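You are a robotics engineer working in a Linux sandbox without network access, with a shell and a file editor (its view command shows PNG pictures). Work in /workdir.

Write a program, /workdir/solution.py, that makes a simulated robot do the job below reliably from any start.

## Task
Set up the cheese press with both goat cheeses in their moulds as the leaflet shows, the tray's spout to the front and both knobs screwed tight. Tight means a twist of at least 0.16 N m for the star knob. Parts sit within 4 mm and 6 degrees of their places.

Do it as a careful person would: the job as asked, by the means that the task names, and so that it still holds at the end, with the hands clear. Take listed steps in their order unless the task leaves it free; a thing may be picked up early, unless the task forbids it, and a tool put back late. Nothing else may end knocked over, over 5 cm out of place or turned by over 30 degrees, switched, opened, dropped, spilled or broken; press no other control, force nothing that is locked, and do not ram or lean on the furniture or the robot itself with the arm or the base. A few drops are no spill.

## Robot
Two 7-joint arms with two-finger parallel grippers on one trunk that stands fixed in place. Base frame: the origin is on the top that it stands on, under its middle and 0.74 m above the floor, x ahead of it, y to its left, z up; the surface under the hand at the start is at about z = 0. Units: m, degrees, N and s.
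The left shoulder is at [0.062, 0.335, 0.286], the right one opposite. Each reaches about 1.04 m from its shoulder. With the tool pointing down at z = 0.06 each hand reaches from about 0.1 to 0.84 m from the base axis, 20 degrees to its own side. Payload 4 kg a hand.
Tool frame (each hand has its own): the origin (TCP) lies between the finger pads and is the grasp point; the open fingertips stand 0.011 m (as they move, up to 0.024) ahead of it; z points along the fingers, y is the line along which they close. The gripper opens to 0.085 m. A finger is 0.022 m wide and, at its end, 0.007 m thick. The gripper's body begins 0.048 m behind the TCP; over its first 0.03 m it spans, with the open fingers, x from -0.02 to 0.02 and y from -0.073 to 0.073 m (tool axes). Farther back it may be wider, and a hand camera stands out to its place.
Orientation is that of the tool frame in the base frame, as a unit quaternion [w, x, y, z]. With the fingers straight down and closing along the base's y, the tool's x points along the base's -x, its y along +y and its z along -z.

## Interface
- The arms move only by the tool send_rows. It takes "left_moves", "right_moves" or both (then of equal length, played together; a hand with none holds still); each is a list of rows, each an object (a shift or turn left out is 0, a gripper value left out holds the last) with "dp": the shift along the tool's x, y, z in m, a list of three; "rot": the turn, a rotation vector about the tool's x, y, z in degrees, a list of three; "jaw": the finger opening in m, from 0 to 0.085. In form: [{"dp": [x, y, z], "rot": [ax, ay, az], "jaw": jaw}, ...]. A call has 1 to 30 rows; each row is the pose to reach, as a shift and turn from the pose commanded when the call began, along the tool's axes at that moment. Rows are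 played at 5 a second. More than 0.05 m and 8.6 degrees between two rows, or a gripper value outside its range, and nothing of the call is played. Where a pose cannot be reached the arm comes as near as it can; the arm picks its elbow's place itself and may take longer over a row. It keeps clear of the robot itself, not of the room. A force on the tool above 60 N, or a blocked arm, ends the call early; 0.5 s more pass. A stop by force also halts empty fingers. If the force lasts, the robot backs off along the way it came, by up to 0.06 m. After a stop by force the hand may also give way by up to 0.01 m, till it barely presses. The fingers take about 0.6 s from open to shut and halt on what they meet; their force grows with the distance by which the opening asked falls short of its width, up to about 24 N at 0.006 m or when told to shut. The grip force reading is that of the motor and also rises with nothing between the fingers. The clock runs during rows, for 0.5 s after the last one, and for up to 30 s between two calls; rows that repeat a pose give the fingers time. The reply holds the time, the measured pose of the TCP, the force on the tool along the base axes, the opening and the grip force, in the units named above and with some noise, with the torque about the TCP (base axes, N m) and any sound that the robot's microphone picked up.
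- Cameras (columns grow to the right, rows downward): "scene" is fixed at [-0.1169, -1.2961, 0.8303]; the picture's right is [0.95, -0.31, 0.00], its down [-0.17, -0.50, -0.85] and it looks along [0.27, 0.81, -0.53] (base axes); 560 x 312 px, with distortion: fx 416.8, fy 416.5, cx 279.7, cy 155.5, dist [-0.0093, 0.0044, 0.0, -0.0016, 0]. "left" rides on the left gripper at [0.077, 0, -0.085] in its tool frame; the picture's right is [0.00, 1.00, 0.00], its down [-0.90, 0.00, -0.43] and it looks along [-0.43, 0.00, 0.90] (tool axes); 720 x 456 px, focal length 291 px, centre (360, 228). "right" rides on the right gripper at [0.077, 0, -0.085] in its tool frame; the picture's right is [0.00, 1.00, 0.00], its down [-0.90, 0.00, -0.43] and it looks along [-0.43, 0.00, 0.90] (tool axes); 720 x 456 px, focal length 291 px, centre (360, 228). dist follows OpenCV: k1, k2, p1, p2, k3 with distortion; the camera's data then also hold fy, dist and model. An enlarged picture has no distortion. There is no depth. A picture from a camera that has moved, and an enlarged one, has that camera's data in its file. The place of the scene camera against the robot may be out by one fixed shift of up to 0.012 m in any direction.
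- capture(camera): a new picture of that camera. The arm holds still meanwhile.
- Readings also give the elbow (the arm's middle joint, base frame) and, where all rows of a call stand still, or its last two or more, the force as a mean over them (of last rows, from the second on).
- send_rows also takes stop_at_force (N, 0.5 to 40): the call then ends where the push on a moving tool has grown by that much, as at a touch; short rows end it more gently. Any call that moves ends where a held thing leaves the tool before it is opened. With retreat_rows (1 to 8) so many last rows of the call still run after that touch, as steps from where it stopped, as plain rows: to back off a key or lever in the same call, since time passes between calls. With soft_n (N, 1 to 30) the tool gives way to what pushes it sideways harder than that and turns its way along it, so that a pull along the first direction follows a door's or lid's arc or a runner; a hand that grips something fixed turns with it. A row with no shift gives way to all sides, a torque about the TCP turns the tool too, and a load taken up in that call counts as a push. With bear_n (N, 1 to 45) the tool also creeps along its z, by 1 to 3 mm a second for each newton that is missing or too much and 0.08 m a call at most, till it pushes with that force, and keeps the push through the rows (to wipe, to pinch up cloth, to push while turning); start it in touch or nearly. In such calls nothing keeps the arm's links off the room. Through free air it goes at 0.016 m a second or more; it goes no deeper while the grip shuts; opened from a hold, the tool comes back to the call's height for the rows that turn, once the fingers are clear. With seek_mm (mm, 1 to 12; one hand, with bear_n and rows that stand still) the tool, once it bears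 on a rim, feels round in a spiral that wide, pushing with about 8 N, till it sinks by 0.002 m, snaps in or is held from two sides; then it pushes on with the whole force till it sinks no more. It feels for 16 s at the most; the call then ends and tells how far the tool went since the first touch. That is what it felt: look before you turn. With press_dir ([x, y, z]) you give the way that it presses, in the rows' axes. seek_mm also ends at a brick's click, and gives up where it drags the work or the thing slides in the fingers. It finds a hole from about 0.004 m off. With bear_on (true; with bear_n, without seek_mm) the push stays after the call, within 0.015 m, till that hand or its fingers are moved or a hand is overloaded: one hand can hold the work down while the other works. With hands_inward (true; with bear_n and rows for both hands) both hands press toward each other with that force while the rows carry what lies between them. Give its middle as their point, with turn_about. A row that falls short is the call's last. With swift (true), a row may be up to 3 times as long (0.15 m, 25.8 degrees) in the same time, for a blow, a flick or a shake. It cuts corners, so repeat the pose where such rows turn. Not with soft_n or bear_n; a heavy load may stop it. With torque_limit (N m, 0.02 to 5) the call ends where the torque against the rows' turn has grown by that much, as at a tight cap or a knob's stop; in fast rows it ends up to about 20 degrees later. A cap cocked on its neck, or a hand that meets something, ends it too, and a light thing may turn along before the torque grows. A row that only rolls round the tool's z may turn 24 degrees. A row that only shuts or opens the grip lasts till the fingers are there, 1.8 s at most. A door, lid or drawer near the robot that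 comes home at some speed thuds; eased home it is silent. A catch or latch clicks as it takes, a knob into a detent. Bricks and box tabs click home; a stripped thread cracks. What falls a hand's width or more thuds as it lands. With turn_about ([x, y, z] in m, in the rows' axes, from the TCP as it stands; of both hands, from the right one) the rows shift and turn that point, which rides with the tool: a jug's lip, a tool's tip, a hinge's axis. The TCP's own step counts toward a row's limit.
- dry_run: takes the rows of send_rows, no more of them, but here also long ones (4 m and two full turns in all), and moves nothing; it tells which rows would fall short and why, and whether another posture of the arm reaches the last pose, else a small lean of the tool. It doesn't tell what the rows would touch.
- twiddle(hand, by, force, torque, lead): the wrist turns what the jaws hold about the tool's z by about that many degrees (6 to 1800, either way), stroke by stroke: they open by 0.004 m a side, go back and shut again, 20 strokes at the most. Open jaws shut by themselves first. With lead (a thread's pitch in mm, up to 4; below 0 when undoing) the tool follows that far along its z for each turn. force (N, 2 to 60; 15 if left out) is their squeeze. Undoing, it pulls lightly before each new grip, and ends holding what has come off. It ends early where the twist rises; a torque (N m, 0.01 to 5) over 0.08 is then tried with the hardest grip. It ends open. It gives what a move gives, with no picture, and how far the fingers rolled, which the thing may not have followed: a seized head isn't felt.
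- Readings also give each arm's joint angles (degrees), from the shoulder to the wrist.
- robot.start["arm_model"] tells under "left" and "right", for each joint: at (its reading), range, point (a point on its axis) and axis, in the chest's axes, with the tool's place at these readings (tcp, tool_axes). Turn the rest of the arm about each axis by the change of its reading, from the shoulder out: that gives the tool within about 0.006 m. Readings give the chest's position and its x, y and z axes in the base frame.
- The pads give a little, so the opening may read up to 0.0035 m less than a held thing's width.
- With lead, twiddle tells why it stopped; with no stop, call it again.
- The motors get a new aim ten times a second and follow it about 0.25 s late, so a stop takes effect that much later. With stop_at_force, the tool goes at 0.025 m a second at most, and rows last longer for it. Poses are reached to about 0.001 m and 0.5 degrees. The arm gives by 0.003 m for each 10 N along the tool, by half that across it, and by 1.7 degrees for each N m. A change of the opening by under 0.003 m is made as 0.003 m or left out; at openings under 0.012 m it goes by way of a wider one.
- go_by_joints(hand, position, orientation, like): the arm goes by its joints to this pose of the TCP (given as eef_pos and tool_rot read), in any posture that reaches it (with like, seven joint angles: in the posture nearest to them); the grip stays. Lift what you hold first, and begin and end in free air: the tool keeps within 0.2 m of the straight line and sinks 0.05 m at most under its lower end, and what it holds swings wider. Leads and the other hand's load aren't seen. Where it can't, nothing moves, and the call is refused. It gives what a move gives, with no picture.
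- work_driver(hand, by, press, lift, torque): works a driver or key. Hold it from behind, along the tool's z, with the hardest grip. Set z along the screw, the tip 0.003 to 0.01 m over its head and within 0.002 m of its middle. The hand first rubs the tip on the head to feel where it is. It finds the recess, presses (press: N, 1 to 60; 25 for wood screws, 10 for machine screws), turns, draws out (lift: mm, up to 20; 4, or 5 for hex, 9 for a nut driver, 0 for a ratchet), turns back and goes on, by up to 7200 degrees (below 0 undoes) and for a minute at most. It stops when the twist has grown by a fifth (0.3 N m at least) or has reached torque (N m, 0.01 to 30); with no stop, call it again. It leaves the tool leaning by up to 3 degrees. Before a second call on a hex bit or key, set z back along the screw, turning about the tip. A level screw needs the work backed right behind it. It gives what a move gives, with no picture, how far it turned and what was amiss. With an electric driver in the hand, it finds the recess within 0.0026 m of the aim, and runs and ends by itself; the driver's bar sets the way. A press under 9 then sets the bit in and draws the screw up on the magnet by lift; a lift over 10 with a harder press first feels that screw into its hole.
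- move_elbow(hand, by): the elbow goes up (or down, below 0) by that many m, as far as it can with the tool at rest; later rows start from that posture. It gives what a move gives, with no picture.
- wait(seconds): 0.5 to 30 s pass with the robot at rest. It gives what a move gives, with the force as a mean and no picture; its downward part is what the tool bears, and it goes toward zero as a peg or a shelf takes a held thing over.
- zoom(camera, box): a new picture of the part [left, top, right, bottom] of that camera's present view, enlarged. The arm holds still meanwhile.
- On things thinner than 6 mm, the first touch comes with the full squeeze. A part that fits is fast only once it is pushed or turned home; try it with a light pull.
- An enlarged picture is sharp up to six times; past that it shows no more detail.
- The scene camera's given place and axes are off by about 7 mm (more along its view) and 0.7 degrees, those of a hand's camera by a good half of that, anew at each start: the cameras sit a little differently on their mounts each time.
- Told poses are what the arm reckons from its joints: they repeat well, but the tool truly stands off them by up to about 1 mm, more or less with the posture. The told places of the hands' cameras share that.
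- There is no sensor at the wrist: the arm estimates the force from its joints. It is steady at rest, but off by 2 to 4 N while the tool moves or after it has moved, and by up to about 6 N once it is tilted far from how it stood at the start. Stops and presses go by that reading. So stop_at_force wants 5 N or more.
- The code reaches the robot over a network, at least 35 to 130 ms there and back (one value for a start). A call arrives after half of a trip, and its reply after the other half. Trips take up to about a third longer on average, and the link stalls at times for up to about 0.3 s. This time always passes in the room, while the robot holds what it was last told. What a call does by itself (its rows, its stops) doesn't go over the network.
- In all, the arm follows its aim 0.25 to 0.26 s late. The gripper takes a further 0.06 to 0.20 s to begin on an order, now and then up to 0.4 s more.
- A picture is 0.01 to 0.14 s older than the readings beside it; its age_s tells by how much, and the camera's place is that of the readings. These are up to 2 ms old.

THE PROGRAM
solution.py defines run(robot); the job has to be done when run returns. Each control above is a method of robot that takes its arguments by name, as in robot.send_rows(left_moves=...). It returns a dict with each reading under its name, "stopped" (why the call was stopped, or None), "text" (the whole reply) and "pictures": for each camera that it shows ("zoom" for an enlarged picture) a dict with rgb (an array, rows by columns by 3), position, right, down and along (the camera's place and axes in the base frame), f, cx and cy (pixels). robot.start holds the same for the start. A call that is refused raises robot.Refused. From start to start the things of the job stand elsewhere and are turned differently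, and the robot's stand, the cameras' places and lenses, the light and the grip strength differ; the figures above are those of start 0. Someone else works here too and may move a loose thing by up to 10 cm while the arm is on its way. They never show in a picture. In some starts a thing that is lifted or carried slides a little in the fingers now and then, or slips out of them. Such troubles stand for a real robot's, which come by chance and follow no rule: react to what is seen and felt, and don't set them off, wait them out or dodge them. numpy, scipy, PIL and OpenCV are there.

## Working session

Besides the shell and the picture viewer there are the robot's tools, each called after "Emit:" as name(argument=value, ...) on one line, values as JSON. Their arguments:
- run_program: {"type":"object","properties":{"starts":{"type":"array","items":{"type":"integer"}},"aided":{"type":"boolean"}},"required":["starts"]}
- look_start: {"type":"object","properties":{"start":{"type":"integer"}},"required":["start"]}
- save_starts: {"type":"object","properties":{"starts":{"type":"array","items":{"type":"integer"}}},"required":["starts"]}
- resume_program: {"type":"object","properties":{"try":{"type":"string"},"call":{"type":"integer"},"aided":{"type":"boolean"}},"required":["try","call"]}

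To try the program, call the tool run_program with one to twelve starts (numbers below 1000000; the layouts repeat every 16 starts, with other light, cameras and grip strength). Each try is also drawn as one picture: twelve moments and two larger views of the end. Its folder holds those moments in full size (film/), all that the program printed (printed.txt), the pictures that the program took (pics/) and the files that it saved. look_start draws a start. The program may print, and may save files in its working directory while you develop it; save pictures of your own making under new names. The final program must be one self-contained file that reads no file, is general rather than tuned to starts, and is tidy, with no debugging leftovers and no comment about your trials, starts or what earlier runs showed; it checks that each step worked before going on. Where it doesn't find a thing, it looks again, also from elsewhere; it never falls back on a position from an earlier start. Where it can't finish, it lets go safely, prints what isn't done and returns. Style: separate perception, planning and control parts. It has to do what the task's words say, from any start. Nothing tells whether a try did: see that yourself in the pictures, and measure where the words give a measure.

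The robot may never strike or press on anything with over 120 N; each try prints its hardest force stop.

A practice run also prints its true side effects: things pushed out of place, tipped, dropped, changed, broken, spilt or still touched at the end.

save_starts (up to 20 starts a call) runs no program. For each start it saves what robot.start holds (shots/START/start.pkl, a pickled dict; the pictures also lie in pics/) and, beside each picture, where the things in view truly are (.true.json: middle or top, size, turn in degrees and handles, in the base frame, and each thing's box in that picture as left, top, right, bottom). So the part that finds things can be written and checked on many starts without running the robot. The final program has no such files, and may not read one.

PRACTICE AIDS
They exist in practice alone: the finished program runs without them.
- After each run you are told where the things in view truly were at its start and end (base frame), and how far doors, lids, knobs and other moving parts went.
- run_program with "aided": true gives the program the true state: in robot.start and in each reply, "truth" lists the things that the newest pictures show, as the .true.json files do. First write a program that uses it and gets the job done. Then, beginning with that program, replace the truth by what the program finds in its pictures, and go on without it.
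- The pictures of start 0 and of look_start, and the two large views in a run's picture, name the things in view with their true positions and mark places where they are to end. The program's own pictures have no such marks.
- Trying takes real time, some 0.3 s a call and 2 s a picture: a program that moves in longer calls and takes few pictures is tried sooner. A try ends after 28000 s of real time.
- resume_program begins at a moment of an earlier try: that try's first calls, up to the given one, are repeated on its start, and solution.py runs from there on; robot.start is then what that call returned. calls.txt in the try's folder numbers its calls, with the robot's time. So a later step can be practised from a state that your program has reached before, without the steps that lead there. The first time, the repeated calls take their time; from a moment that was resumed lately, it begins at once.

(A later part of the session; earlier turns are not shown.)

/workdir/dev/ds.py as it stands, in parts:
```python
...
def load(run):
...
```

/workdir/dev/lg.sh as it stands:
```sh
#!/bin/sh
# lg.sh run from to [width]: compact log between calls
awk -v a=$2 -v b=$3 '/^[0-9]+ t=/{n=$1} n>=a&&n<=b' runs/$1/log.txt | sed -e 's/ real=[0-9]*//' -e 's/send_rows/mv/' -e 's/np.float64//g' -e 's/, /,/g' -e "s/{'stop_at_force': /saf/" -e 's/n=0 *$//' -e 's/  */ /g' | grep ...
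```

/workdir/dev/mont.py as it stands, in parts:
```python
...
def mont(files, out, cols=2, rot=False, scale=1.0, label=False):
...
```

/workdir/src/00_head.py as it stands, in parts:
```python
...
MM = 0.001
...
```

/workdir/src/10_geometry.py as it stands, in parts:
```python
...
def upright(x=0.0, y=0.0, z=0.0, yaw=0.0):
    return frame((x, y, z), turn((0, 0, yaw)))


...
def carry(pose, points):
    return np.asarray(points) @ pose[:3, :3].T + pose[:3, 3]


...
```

View /workdir/dev/a.png

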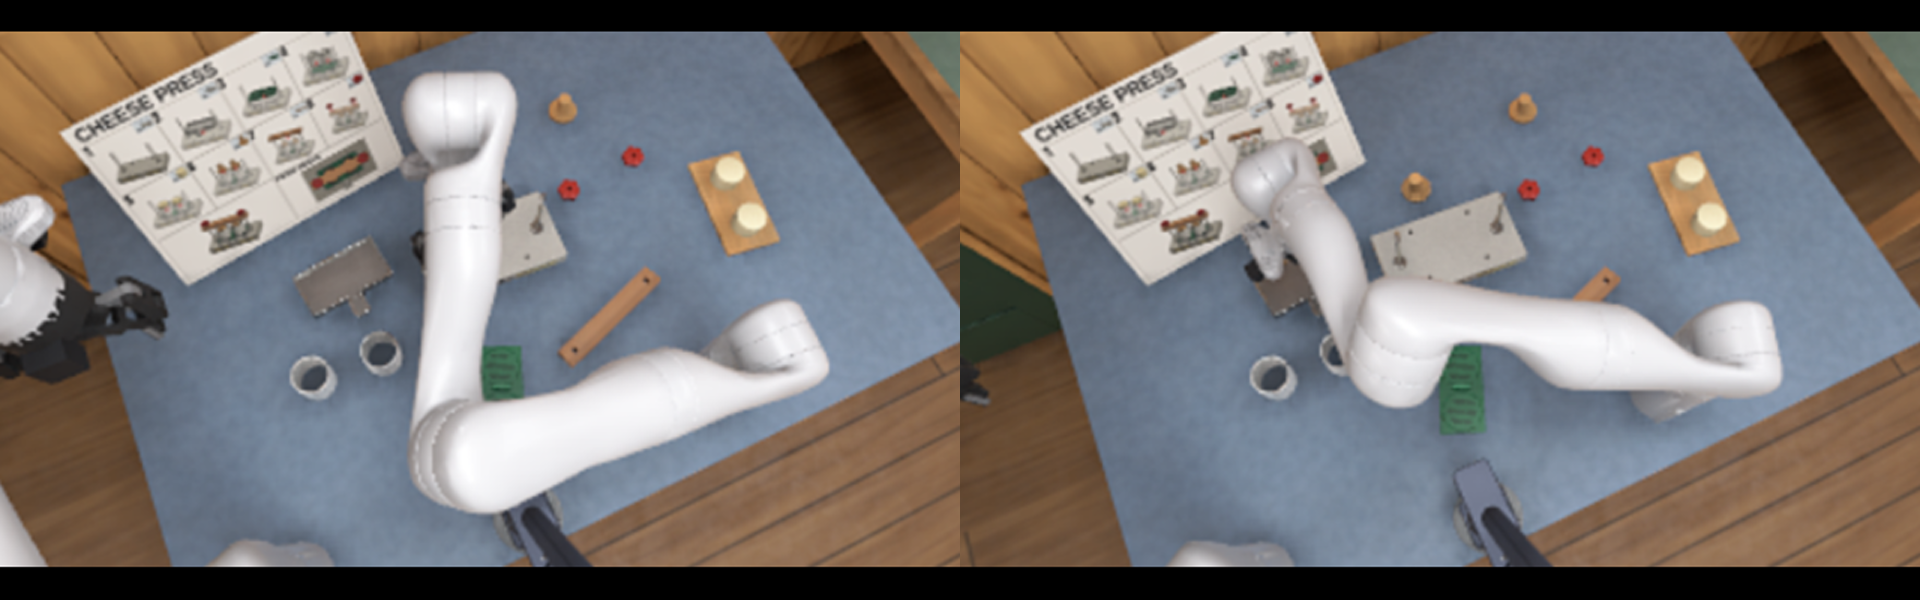

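```bash
cd /workdir; python3 - <<'E'
exec(open('/workdir/dev/ds.py').read())
st,cams,V=load('runs/013_start3')
a=cv2.imread('runs/013_start3/film/04_99s.png'); print(a.shape)
b=cv2.imread('runs/013_start1/film/03_66s.png')
mont([cv2.resize(a[60:260,200:500],None,fx=2.4,fy=2.28),cv2.resize(b[60:260,220:520],None,fx=2.4,fy=2.28),V[43].rgb[...,::-1],V[49].rgb[...,::-1]],'dev/a.png',2)
E
```

```text
(400, 640, 3)
```

View /workdir/dev/a.png

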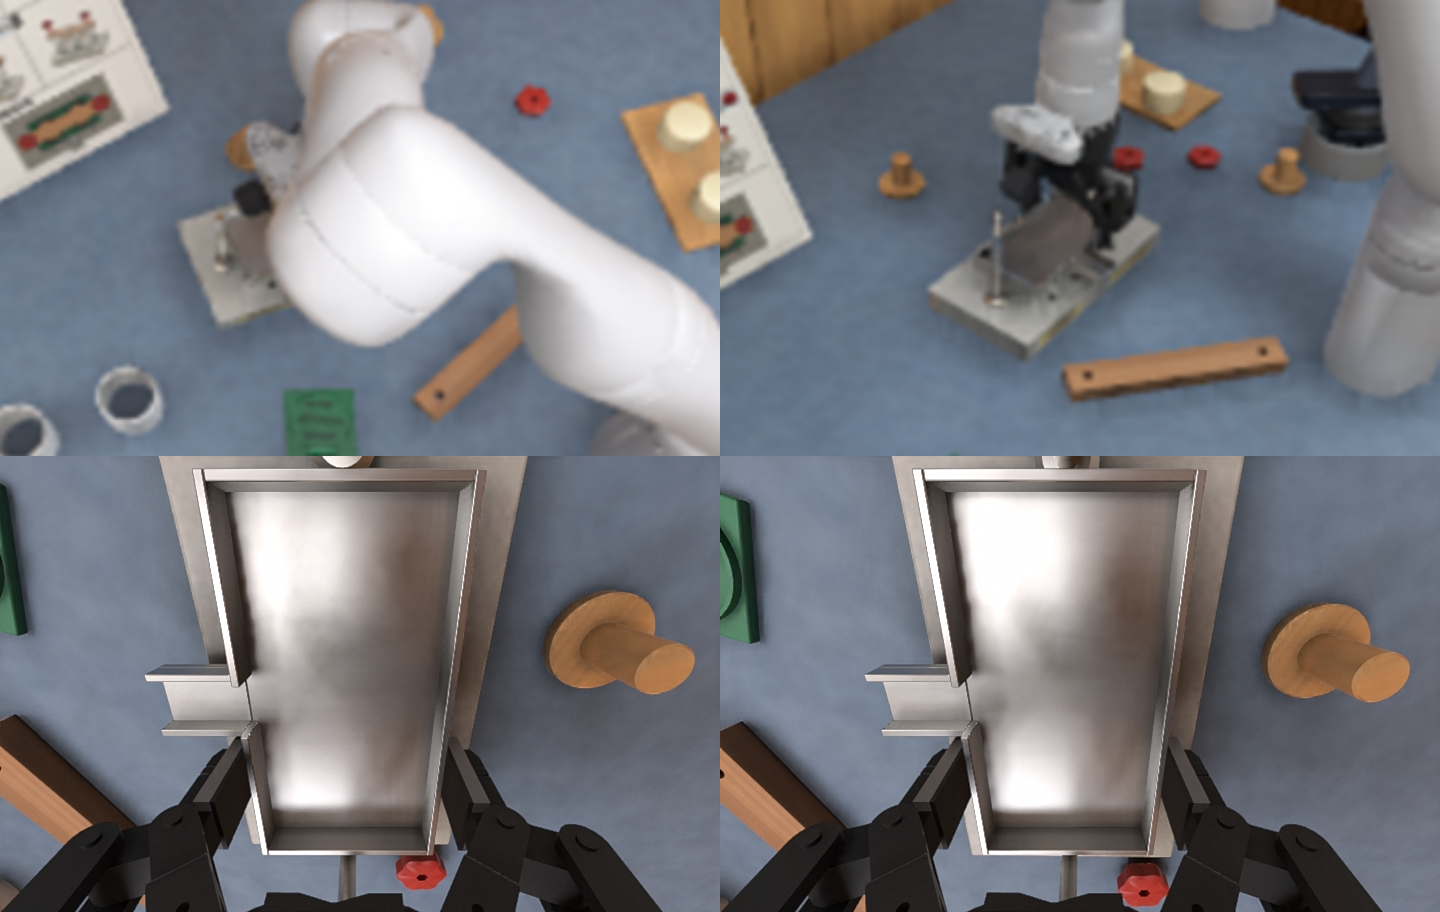

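```bash
cd /workdir; python3 - <<'E'
exec(open('/workdir/dev/ds.py').read())
st,cams,V=load('runs/013_start3')
B=upright(.409,-.125,0,-92.95)
for n in (43,49,51):
    print(n,carry(inv(V[n].tool)@B,np.array([[85,0,151],[-85,0,151]])*MM)*1000, V[n].st['right_ft_force'],V[n].st['right_ft_torque'])
E
grep -E "^(4[2-7]|5[0-4]) " runs/013_start3/calls.txt | cut -c1-200 | head -5; dev/lg.sh 013_start3 66 82 130 | grep -v "# press"; python3 - <<'E'
import pickle
s=pickle.load(open('/workdir/runs/013_start3/start.pkl','rb')); print(s['text'][:1500])
E
```

```text
43 [[-58.69   0.19 -86.72]
 [111.31   0.5  -88.13]] [-1.4, 1.2, -2.1] [-0.3, -0.29, 0.11]
49 [[-56.58  -0.31 -90.12]
 [113.25   0.48 -82.51]] [0.9, 4.5, -3.7] [-0.44, 0.19, -0.08]
51 [[-56.09  -0.22 -88.83]
 [113.75   0.83 -81.71]] [2.1, 10.8, -4.0] [-1.04, 0.31, -0.13]
42 92.0 s send_rows
43 92.2 s capture
44 93.6 s send_rows
45 94.6 s send_rows
46 95.6 s send_rows
66 t=113.4 mv r n=2 p=[408.3,-152.5,61.9] F=[-3.5,17.2,6.9] T=-0.32 w=0.078 g=30.0 j=[-119,-45,-122,116,-54,50,116]
67 t=114.5 mv r n=7 saf6} p=[408.5,-152.7,61.8] F=[0.0,-0.2,-3.6] T=-0.06 w=0.078 g=29.4 j=[-119,-45,-122,116,-54,50,116] stopped 
 # insert tray True 13.0 [0.6 0. ]
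68 t=115.5 mv r n=2 p=[407.7,-151.7,64.4] F=[-0.5,2.4,-3.5] T=-0.12 w=0.078 g=29.8 j=[-120,-45,-122,116,-55,51,116]
69 t=115.5 capture r 
 # held tray [0.68,0.67,0.68] 0.94 1.0 [ 0. 0.01 -0.02] [-0.01 0.04 0. ]
70 t=116.8 mv r n=2 p=[408.0,-152.3,63.1] F=[0.5,4.8,-1.4] T=-0.15 w=0.078 g=30.0 j=[-119,-45,-122,116,-54,51,116]
71 t=117.8 mv r n=2 p=[408.4,-152.5,62.5] F=[0.6,7.9,1.7] T=-0.11 w=0.078 g=29.2 j=[-119,-45,-122,116,-54,50,117]
72 t=118.8 mv r n=2 p=[408.2,-152.3,62.2] F=[-1.1,12.0,2.5] T=-0.12 w=0.078 g=29.1 j=[-119,-45,-122,116,-55,50,117]
73 t=120.0 mv r n=7 saf6} p=[407.9,-152.6,60.4] F=[-1.4,-0.6,-2.0] T=-0.09 w=0.078 g=29.1 j=[-119,-45,-122,116,-55,50,117] stopped
 # insert tray True 11.7 [1.1 0.9]
74 t=121.0 mv r n=2 p=[406.3,-151.5,64.4] F=[1.0,4.0,-5.2] T=-0.13 w=0.078 g=29.6 j=[-120,-45,-122,116,-55,51,117]
75 t=121.0 capture r 
 # held tray [0.67,0.67,0.67] 0.94 1.0 [-0.02 0. 0.04] [0.05 0.02 0.01]
76 t=122.3 mv r n=2 p=[406.3,-152.6,63.9] F=[0.1,7.3,-1.8] T=-0.12 w=0.078 g=29.2 j=[-119,-45,-122,116,-54,51,116]
77 t=123.3 mv r n=2 p=[406.3,-152.8,62.3] F=[0.3,8.6,2.4] T=0.09 w=0.078 g=29.5 j=[-119,-45,-122,116,-55,50,117]
78 t=124.3 mv r n=2 p=[406.1,-152.4,62.2] F=[2.4,13.7,2.9] T=0.23 w=0.078 g=29.4 j=[-119,-45,-122,116,-55,50,117]
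79 t=125.5 mv r n=7 saf6} p=[405.7,-152.4,60.1] F=[-1.1,-0.1,-1.6] T=-0.01 w=0.078 g=29.4 j=[-119,-45,-122,116,-55,50,117] stopped
 # insert tray True 11.3 [-1.1 1.3]
80 t=126.5 mv r n=2 p=[406.7,-152.1,64.4] F=[-1.8,1.9,-4.6] T=-0.15 w=0.078 g=29.5 j=[-119,-45,-122,116,-55,51,117]
82 t=132.6 mv r n=22 p=[663.4,-201.8,195.9] F=[-0.3,1.7,-2.9] T=-0.02 w=0.078 g=29.7 j=[-144,-61,-104,58,-59,92,19]
clock: 0.0
left_eef_pos: [0.4272, 0.1704, 0.3391]
left_tool_rot: [0.001, -0.001, 1.0, 0.0]
left_ft_force: [0.0, 0.0, 0.0]
left_ft_torque: [0.0, 0.0, 0.0]
left_gripper_width: 0.0851
left_grasp_force: 0.0
left_joint angles: [-4.2, 15.6, -36.7, 85.6, 9.4, 81.8, 147.1]
left_elbow: [0.1688, 0.3449, 0.6919]
right_eef_pos: [0.4537, -0.299, 0.3052]
right_tool_rot: [0.0, 0.0, 1.0, 0.0]
right_ft_force: [0.0, 0.0, 0.0]
right_ft_torque: [0.0, 0.0, 0.0]
right_gripper_width: 0.0851
right_grasp_force: 0.1
right_joint angles: [-45.7, 37.2, -87.1, 91.0, 37.2, 87.4, 137.4]
right_elbow: [0.2262, -0.5161, 0.6249]
chest position: [0.0001, -0.0002, 0.2859]
chest axes: [[1.0, 0.0004, 0.0], [-0.0004, 1.0, 0.0], [0.0, 0.0, 1.0]]
```

```bash
cd /workdir && ls && wc -l src/*.py && cat build.sh && cat src/00_head.py src/10_geometry.py src/20_parts.py
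```

```text
__pycache__
build.sh
dev
pics
runs
shots
solution.py
src
start0
   19 src/00_head.py
  168 src/10_geometry.py
  276 src/20_parts.py
  114 src/30_perception.py
  352 src/32_fit.py
  164 src/35_scene.py
  320 src/40_planning.py
  146 src/50_control.py
  274 src/60_job.py
 1833 total
#!/bin/sh
# build.sh [extra files]: concatenates the sources into solution.py
cd /workdir
if [ "$1" = final ]; then cat src/*.py | grep -v '_dbg(' > solution.py; else cat src/*.py "$@" dev/rec.py > solution.py; fi
python3 -m py_compile solution.py && wc -l solution.py
"""Sets up the cheese press: tray, drain plate, moulds, cheeses, followers, beam and knobs.

Perception fits edge models of the parts to the hand cameras' pictures, planning picks hands,
grips and routes, and control moves the arms. The job at the end ties the three together.
"""
from dataclasses import dataclass
from functools import cached_property
from itertools import product

import cv2
import numpy as np
from numpy.linalg import inv, norm
from scipy.optimize import least_squares
from scipy.spatial.transform import Rotation

MM = 0.001
CORNERS = [(-1, -1), (1, -1), (1, 1), (-1, 1)]


# ----------------------------------------------------------------------------
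# Geometry
# ----------------------------------------------------------------------------

def frame(position=(0, 0, 0), rotation=None):
    pose = np.eye(4)
    pose[:3, 3] = position
    if rotation is not None:
        pose[:3, :3] = rotation
    return pose


def turn(vector):
    """Rotation matrix of a rotation vector in degrees."""
    return cv2.Rodrigues(np.radians(np.array(vector, float)))[0]


def turn_between(first, second):
    """Rotation vector, in degrees and in the axes of `first`, that leads to `second`."""
    return Rotation.from_matrix(first[:3, :3].T @ second[:3, :3]).as_rotvec(degrees=True)


def blend(first, second, share):
    return frame(first[:3, 3] + share * (second[:3, 3] - first[:3, 3]),
                 first[:3, :3] @ turn(share * turn_between(first, second)))


def upright(x=0.0, y=0.0, z=0.0, yaw=0.0):
    return frame((x, y, z), turn((0, 0, yaw)))


def nudge(six):
    """Small rigid motion from a shift in mm and a rotation vector in degrees."""
    return frame(np.array(six[:3]) * MM, turn(six[3:]))


def shifted(pose, shift):
    return frame(shift) @ pose


def raised(pose, height):
    return shifted(pose, (0, 0, height))


def at_height(pose, z):
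    return raised(pose, z - pose[2, 3])


def carry(pose, points):
    return np.asarray(points) @ pose[:3, :3].T + pose[:3, 3]


def wrap(angle, period=360.0):
    return (angle + period / 2) % period - period / 2


def yaw_of(pose):
    """Turn about the vertical, read from the y axis so that it serves parts and tools alike."""
    return np.degrees(np.arctan2(-pose[0, 1], pose[1, 1]))


def lean_of(pose):
    return np.degrees(np.arccos(np.clip(pose[2, 2], -1, 1)))


def levelled(pose, z):
    return upright(*pose[:2, 3], z, yaw_of(pose))


def gap(first, second):
    """Level distance between two poses."""
    return norm(first[:2, 3] - second[:2, 3])


def unit(vectors):
    return vectors / (norm(vectors, axis=-1, keepdims=True) + 1e-12)


def tool_pose(position, yaw):
    """Pose of a tool that points straight down."""
    return frame(position, turn((0, 0, yaw)) @ np.diag([-1.0, 1.0, -1.0]))


class Shape:
    """The edges and solids of a part in its own frame. Built in mm, kept in m."""

    def __init__(self, spacing=2.0):
        self.spacing = spacing
        self.points = np.zeros((0, 3))
        self.tangents = np.zeros((0, 3))
        self.blocks = []
        self.drums = []

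    def curve(self, points):
        points = np.array(points, float)
        self.points = np.vstack([self.points, (points[1:] + points[:-1]) / 2 * MM])
        self.tangents = np.vstack([self.tangents, unit(np.diff(points, axis=0))])

    def line(self, start, end):
        count = max(3, int(norm(np.subtract(end, start)) / self.spacing))
        self.curve(np.linspace(start, end, count + 3)[1:-1])

    def chain(self, corners, z):
        for start, end in zip(corners, corners[1:]):
            self.line((*start, z), (*end, z))

    def rectangle(self, half_x, half_y, z):
        self.chain([(a * half_x, b * half_y) for a, b in CORNERS + CORNERS[:1]], z)

    def circle(self, radius, z, x=0.0, y=0.0):
        angle = np.linspace(0, 2 * np.pi, max(17, int(2 * np.pi * radius / self.spacing)))
        radius = radius / np.cos(angle[1] / 2)
        self.curve(np.c_[x + radius * np.cos(angle), y + radius * np.sin(angle), 0 * angle + z])

    def block(self, corner, opposite):
        self.blocks.append((np.minimum(corner, opposite) * MM, np.maximum(corner, opposite) * MM))

    def drum(self, radius, bottom, top, x=0.0, y=0.0, bore=0.0, flanks=True):
        self.drums.append((np.array([x, y]) * MM, radius * MM, bore * MM, bottom * MM, top * MM,
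                           flanks))

    def edges(self, eye):
        """Edge points and their tangents as seen from `eye`, the flanks of drums included."""
        points, tangents = [self.points], [self.tangents]
        for centre, radius, _, bottom, top, flanks in self.drums:
            away = eye[:2] - centre
            if not flanks or norm(away) < 1.2 * radius:
                continue
            heights = np.arange(bottom + MM, top - MM / 2, self.spacing * MM)
            for side in (-1, 1):
                angle = np.arctan2(away[1], away[0]) + side * np.arccos(radius / norm(away))
                spot = centre + radius * np.array([np.cos(angle), np.sin(angle)])
                points.append(np.c_[np.tile(spot, (len(heights), 1)), heights])
                tangents.append(np.tile([0.0, 0.0, 1.0], (len(heights), 1)))
        points, tangents = np.vstack(points), np.vstack(tangents)
        seen = ~self.hides(eye, points, -0.25 * MM)
        return points[seen], tangents[seen]

    def hides(self, eye, points, margin):
        """Which points have a solid, grown by `margin`, between them and the eye."""
        ray = eye - points
        ray = np.where(np.abs(ray) < 1e-9, 1e-9, ray)
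        hidden = np.zeros(len(points), bool)
        for low, high in self.blocks:
            ends = np.stack([(low - margin - points) / ray, (high + margin - points) / ray])
            enter, leave = ends.min(0).max(1), ends.max(0).min(1)
            hidden |= np.minimum(leave, 1) > np.maximum(enter, 0)
        square = (ray[:, :2] ** 2).sum(1)
        for centre, radius, bore, bottom, top, _ in self.drums:
            offset = points[:, :2] - centre
            middle = -(offset * ray[:, :2]).sum(1) / square
            miss = (offset ** 2).sum(1) - middle ** 2 * square
            half = np.sqrt(np.maximum((radius + margin) ** 2 - miss, 0) / square)
            hollow = np.sqrt(np.maximum((bore - margin) ** 2 * (bore > 0) - miss, 0) / square)
            ends = (np.array([[bottom - margin], [top + margin]]) - points[:, 2]) / ray[:, 2]
            enter = np.maximum(np.maximum(ends.min(0), 0), middle - half)
            leave = np.minimum(np.minimum(ends.max(0), 1), middle + half)
            hidden |= (leave > enter) & ((enter < middle - hollow) | (leave > middle + hollow))
        return hidden

    def distance(self, points):
        """Distance of each point from the nearest solid, negative inside."""
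        excess = [np.maximum(low - points, points - high) for low, high in self.blocks]
        for centre, radius, _, bottom, top, _ in self.drums:
            level = norm(points[:, :2] - centre, axis=1) - radius
            excess.append(np.c_[level, np.maximum(bottom - points[:, 2], points[:, 2] - top)])
        return np.min([norm(np.maximum(out, 0), axis=1) + np.minimum(out.max(1), 0)
                       for out in excess], axis=0)

# ----------------------------------------------------------------------------
# The parts of the press and the hand, as models
# ----------------------------------------------------------------------------

ROD_X, ROD_TOP = 85, 151
SEAT_X = 35
PITCH = 1.25
CAMERA_MOUNT = frame((0.077, 0, -0.085), turn((0, -25.5, 0)) @ turn((0, 0, 90)))


def base_shape():
    shape = Shape(3.0)
    shape.rectangle(114.6, 61.6, 30.7)
    shape.block((-114.6, -61.6, 0), (114.6, 61.6, 30.7))
    for a, b in CORNERS:
        shape.circle(3.1, 33, 50 * a, 43 * b)
    for x in (-ROD_X, ROD_X):
        shape.circle(11.4, 32, x)
        shape.circle(2.43, ROD_TOP, x)
        shape.drum(4, 34, ROD_TOP - 2, x)
    return shape


def tray_shape():
    shape = Shape(3.0)
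    for x, y, spout in ((73, 39, 12.9), (70.3, 36.3, 10.2)):
        shape.chain([(-spout, -y), (-x, -y), (-x, y), (x, y), (x, -y), (spout, -y)], 17)
        for side in (-1, 1):
            shape.line((side * spout, -40, 12), (side * spout, -71, 12))
    shape.line((-10, -70.7, 4), (10, -70.7, 4))
    shape.block((-73, -39, 0), (73, 39, 4))
    shape.block((-12.9, -70.7, 0), (12.9, -39, 4))
    shape.block((-73, 36.3, 0), (73, 39, 17))
    for side in (-1, 1):
        shape.block((side * 70.3, -39, 0), (side * 73, 39, 17))
        shape.block((side * 10.2, -39, 0), (side * 73, -36.3, 17))
    return shape


def plate_shape():
    shape = Shape(3.0)
    shape.rectangle(69, 35, 6)
    shape.block((-69, -35, 0), (69, 35, 6))
    shape.rectangle(1.96, 14.65, 26.9)
    shape.block((-1.96, -14.65, 6), (1.96, 14.65, 26.9))
    for x in (-SEAT_X, SEAT_X):
        shape.circle(33.1, 9.7, x)
    shape.spacing = 8.0
    for x in (-SEAT_X, SEAT_X):
        for slot in range(-3, 4):
            length = (23.1, 22.3, 19.7, 14.4)[abs(slot)]
            for edge in (x + 6 * slot - 1.04, x + 6 * slot + 1.04):
                shape.line((edge, -length, 6.1), (edge, length, 6.1))
    return shape


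def mould_shape():
    shape = Shape()
    shape.circle(28.9, 56)
    shape.circle(27, 56)
    shape.circle(26.2, 0)
    shape.drum(28.9, 0, 56, bore=26.2)
    return shape


def cheese_shape():
    shape = Shape()
    shape.circle(24.3, 34)
    shape.circle(25, 1)
    shape.drum(25, 1, 33.5)
    return shape


def follower_shape():
    shape = Shape()
    shape.circle(25.2, 8.7)
    shape.circle(10, 44)
    shape.drum(25.2, 0, 8.7, flanks=False)
    shape.drum(11, 10, 43)
    return shape


def beam_shape():
    shape = Shape(3.0)
    shape.rectangle(105, 17, 18)
    shape.block((-105, -17, 0), (105, 17, 18))
    shape.spacing = 0.8
    for x in (-ROD_X, ROD_X):
        shape.circle(4.85, 18, x)
    return shape


def knob_shape():
    shape = Shape()
    for radius, z, count in ((17.86, 16.1, 61), (4.07, 17.7, 25)):
        angle = np.linspace(0, 2 * np.pi, count)
        lobed = radius * (1 + 0.069 * np.cos(6 * angle))
        shape.curve(np.c_[lobed * np.cos(angle), lobed * np.sin(angle), 0 * angle + z])
    shape.drum(17.5, 0, 16, flanks=False)
    return shape


def leaflet_shape():
    shape = Shape(8.0)
    shape.chain([(-210, -96), (210, -96)], 0)
    shape.chain([(-210, 36), (210, 36)], 265)
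    for x in (-210, 210):
        shape.line((x, -96, 0), (x, 36, 265))
    for z in range(0, 265, 20):
        shape.block((-210, -96 + z / 2, 0), (210, 96, min(z + 20, 265)))
    return shape


def fingertip(opening):
    """How far the fingertips stand ahead of the TCP; they swing forward as they close."""
    return np.interp(opening, (0.02, 0.035, 0.05, 0.06, 0.07, 0.085),
                     (0.024, 0.023, 0.0207, 0.0188, 0.016, 0.0108))


def gripper_shape(opening):
    """The solids of the gripper in the tool frame, for what they hide from its camera."""
    shape = Shape()
    inner, tip = opening / 2 / MM, fingertip(opening) / MM
    shape.block((-30, -45, -120), (16, 45, -54))
    for side in (-1, 1):
        shape.block((-11, side * inner, tip - 38), (11, side * (inner + 7), tip))
        shape.block((-7, side * (inner + 6), tip - 50), (7, side * (inner + 15), tip - 10))
        shape.block((-19, side * (inner * 0.55 + 4), -90), (19, side * (inner + 10), tip - 54))
        shape.block((-14, side * (inner + 2), -90), (14, side * (inner + 31), tip - 48))
        shape.block((-14, side * inner, -90), (14, side * (60 + inner / 3), -50))
    return shape


def hand_balls(opening):
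    """Balls (x, y, z, radius) in the tool frame that fill out the hand, for keeping it clear."""
    inner, tip = opening / 2 / MM, fingertip(opening) / MM
    balls = [(0, 0, -88, 40), (0, 0, -140, 46), (0, 0, -200, 48), (0, 0, -260, 50),
             (79, 0, -90, 24), (55, 0, -125, 26), (56, -24, -158, 22), (56, 24, -158, 22)]
    for side in (-1, 1):
        balls += [(x, side * (inner + 4), tip - 4, 4) for x in (-7, 0, 7)]
        balls += [(0, side * (inner + 8), tip - 22, 8), (0, side * (inner + 10), tip - 42, 12),
                  (0, side * (inner + 20), tip - 58, 14), (0, side * (42 + inner / 3), -78, 18)]
    return np.array(balls) * MM


def robot_shape(shoulders):
    """The mast and the columns that the arms stand on."""
    shape = Shape()
    shape.drum(50, 0, 60, flanks=False)
    shape.block((-110, -28, 60), (62, 28, 118))
    for z in range(100, 700, 100):
        shape.drum(28, z, z + 100, 10 - z / 5, flanks=False)
    for shoulder in shoulders:
        shape.drum(50, 0, 340, *shoulder[:2] / MM, flanks=False)
    return shape


# Colours as ranges of warmth, greenness and lightness, all in logs relative to the table.
TABLE = ((-0.25, 0.17), (-0.07, 0.07), (-0.8, 0.7))
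GREY = ((0.15, 0.45), (-0.06, 0.05), (-0.6, 2.0))
PAPER = ((0.15, 0.5), (-0.06, 0.06), (0.0, 2.0))
STEEL = ((-0.25, 0.65), (-0.1, 0.1), (-1.0, 2.0))
CREAM = ((0.36, 0.72), (0.035, 0.2), (-0.4, 2.0))
WOOD = ((0.64, 1.35), (-0.12, 0.18), (-0.9, 1.0))
RED = ((0.6, 3.0), (-1.5, -0.18), (-2.0, 1.0))
GREEN = ((-0.6, 0.35), (0.17, 1.2), (-1.6, 1.0))


@dataclass(frozen=True)
class Grip:
    """How a part is held and set in. Lengths in mm."""
    width: float            # of the part between the pads
    opening: float          # of the jaws on the way in
    release: float          # of the jaws on the way out
    squeeze: float          # asked of the jaws while holding
    tips: float             # height of the fingertips over the part's underside
    entry: float            # height over its seat at which the part meets its guides
    yaws: tuple = (0,)      # of the tool against the part
    setback: float = 0.0    # of the TCP from the part's middle, away from the camera
    drop: float = 0.0       # height over its seat at which it is let go


@dataclass(frozen=True, eq=False)
class Kind:
    """A sort of thing. Lengths in mm."""
    name: str
    shape: Shape
    count: int = 1
    height: float = 0.0
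    radius: float = 0.0     # of the circle round it
    period: float = 0.0     # degrees after which it looks the same; 0 where it is round
    outline: tuple = ()     # heights of the edges that it is recognised by
    colour: tuple = GREY
    probes: list = ()       # points that show the colour
    blanks: list = ()       # points that do not
    levels: tuple = (0,)    # heights at which it may be found standing
    grip: Grip = None


def ring(radius, z, count=8):
    return [(radius * np.cos(a), radius * np.sin(a), z)
            for a in np.linspace(0, 2 * np.pi, count, endpoint=False)]


def patch(xs, ys, z):
    return [(x, y, z) for x, y in product(xs, ys)]


LEAFLET = Kind("leaflet", leaflet_shape(), height=265, radius=232, period=360, outline=(0,),
               colour=PAPER,
               probes=patch(range(-200, 201, 25), (-90,), 12) + patch((-200, 200), (-66,), 60)
               + patch((-200, 200), (-36,), 120),
               blanks=patch((-235, -222, 222, 235), (-92,), 4) + patch((-150, 0, 150), (-108,), 0))
BASE = Kind("press base", base_shape(), height=151, radius=131, period=180, outline=(30.7,),
            probes=patch((-104, -80, -35, 35, 80, 104), (-53, 53), 30.7)
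            + patch((-104, 104), (-20, 20), 30.7))
TRAY = Kind("tray", tray_shape(), height=17, radius=83, period=360, outline=(17, 12), colour=STEEL,
            probes=patch((-50, 0, 50), (-20, 20), 17),
            grip=Grip(78, 85, 85, 68, tips=4, entry=9, yaws=(0, 180), setback=26))
PLATE = Kind("drain plate", plate_shape(), height=28, radius=78, period=180, outline=(6, 9.7),
             colour=GREEN, probes=patch((-62, -35, 0, 35, 62), (-28, 28), 6),
             grip=Grip(4.5, 30, 20, 0, tips=12, entry=13, yaws=(90,)))
MOULD = Kind("mould", mould_shape(), count=2, height=56, radius=29, outline=(56,),
             probes=ring(27.5, 56), grip=Grip(58, 80, 70, 48, tips=36, entry=6))
CHEESE = Kind("cheese", cheese_shape(), count=2, height=34, radius=25, outline=(34,), colour=CREAM,
              probes=ring(16, 34), levels=(10, 0),
              grip=Grip(50, 70, 58, 47.6, tips=20, entry=56, drop=38.5))
FOLLOWER = Kind("follower", follower_shape(), count=2, height=44, radius=25, outline=(8.7, 44),
                colour=WOOD, probes=ring(19, 8.7), grip=Grip(22, 45, 34, 12, tips=27, entry=22))
BEAM = Kind("beam", beam_shape(), height=18, radius=107, period=180, outline=(18,), colour=WOOD,
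            probes=patch((-96, -65, -30, 0, 30, 65, 96), (-9, 9), 18),
            blanks=patch((-ROD_X, ROD_X), (0,), 18) + patch((-60, 60), (-36, 36), 9),
            grip=Grip(34, 56, 48, 24, tips=4, entry=32))
KNOB = Kind("knob", knob_shape(), count=2, height=18, radius=19, period=60, outline=(16.1,),
            colour=RED, probes=ring(11, 16.1), grip=Grip(37, 56, 48, 26, tips=5, entry=6))
PARTS = (TRAY, PLATE, MOULD, CHEESE, FOLLOWER, BEAM, KNOB)

# For each part: what it is set on, and its seats in that thing's frame, in mm.
SEATS = {
    TRAY: (BASE, [(0, 0, 31)]),
    PLATE: (TRAY, [(0, 0, 4)]),
    MOULD: (PLATE, [(-SEAT_X, 0, 6), (SEAT_X, 0, 6)]),
    CHEESE: (MOULD, [(0, 0, 0)]),
    FOLLOWER: (MOULD, [(0, 0, 34)]),
    BEAM: (BASE, [(0, 0, 119)]),
    KNOB: (BASE, [(-ROD_X, 0, 145), (ROD_X, 0, 145)]),
}


@dataclass(eq=False)
class Thing:
    kind: Kind
    pose: np.ndarray
    merit: float = 0.0      # how well a picture bore it out

    def hides(self, eye, points, margin):
        inverse = inv(self.pose)
        return self.kind.shape.hides(carry(inverse, eye), carry(inverse, points), margin)

    def distance(self, points):
        return self.kind.shape.distance(carry(inv(self.pose), points))

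    def at(self, pose):
        return Thing(self.kind, pose, self.merit)

    def moved(self, motion):
        return self.at(motion @ self.pose)


def facing(pose, yaw, kind):
    """A part's pose, turned as near to this yaw as its symmetry allows."""
    change = wrap(yaw - yaw_of(pose))
    if kind.period > 90:
        change = kind.period * round(change / kind.period)
    return pose @ upright(yaw=change)
```

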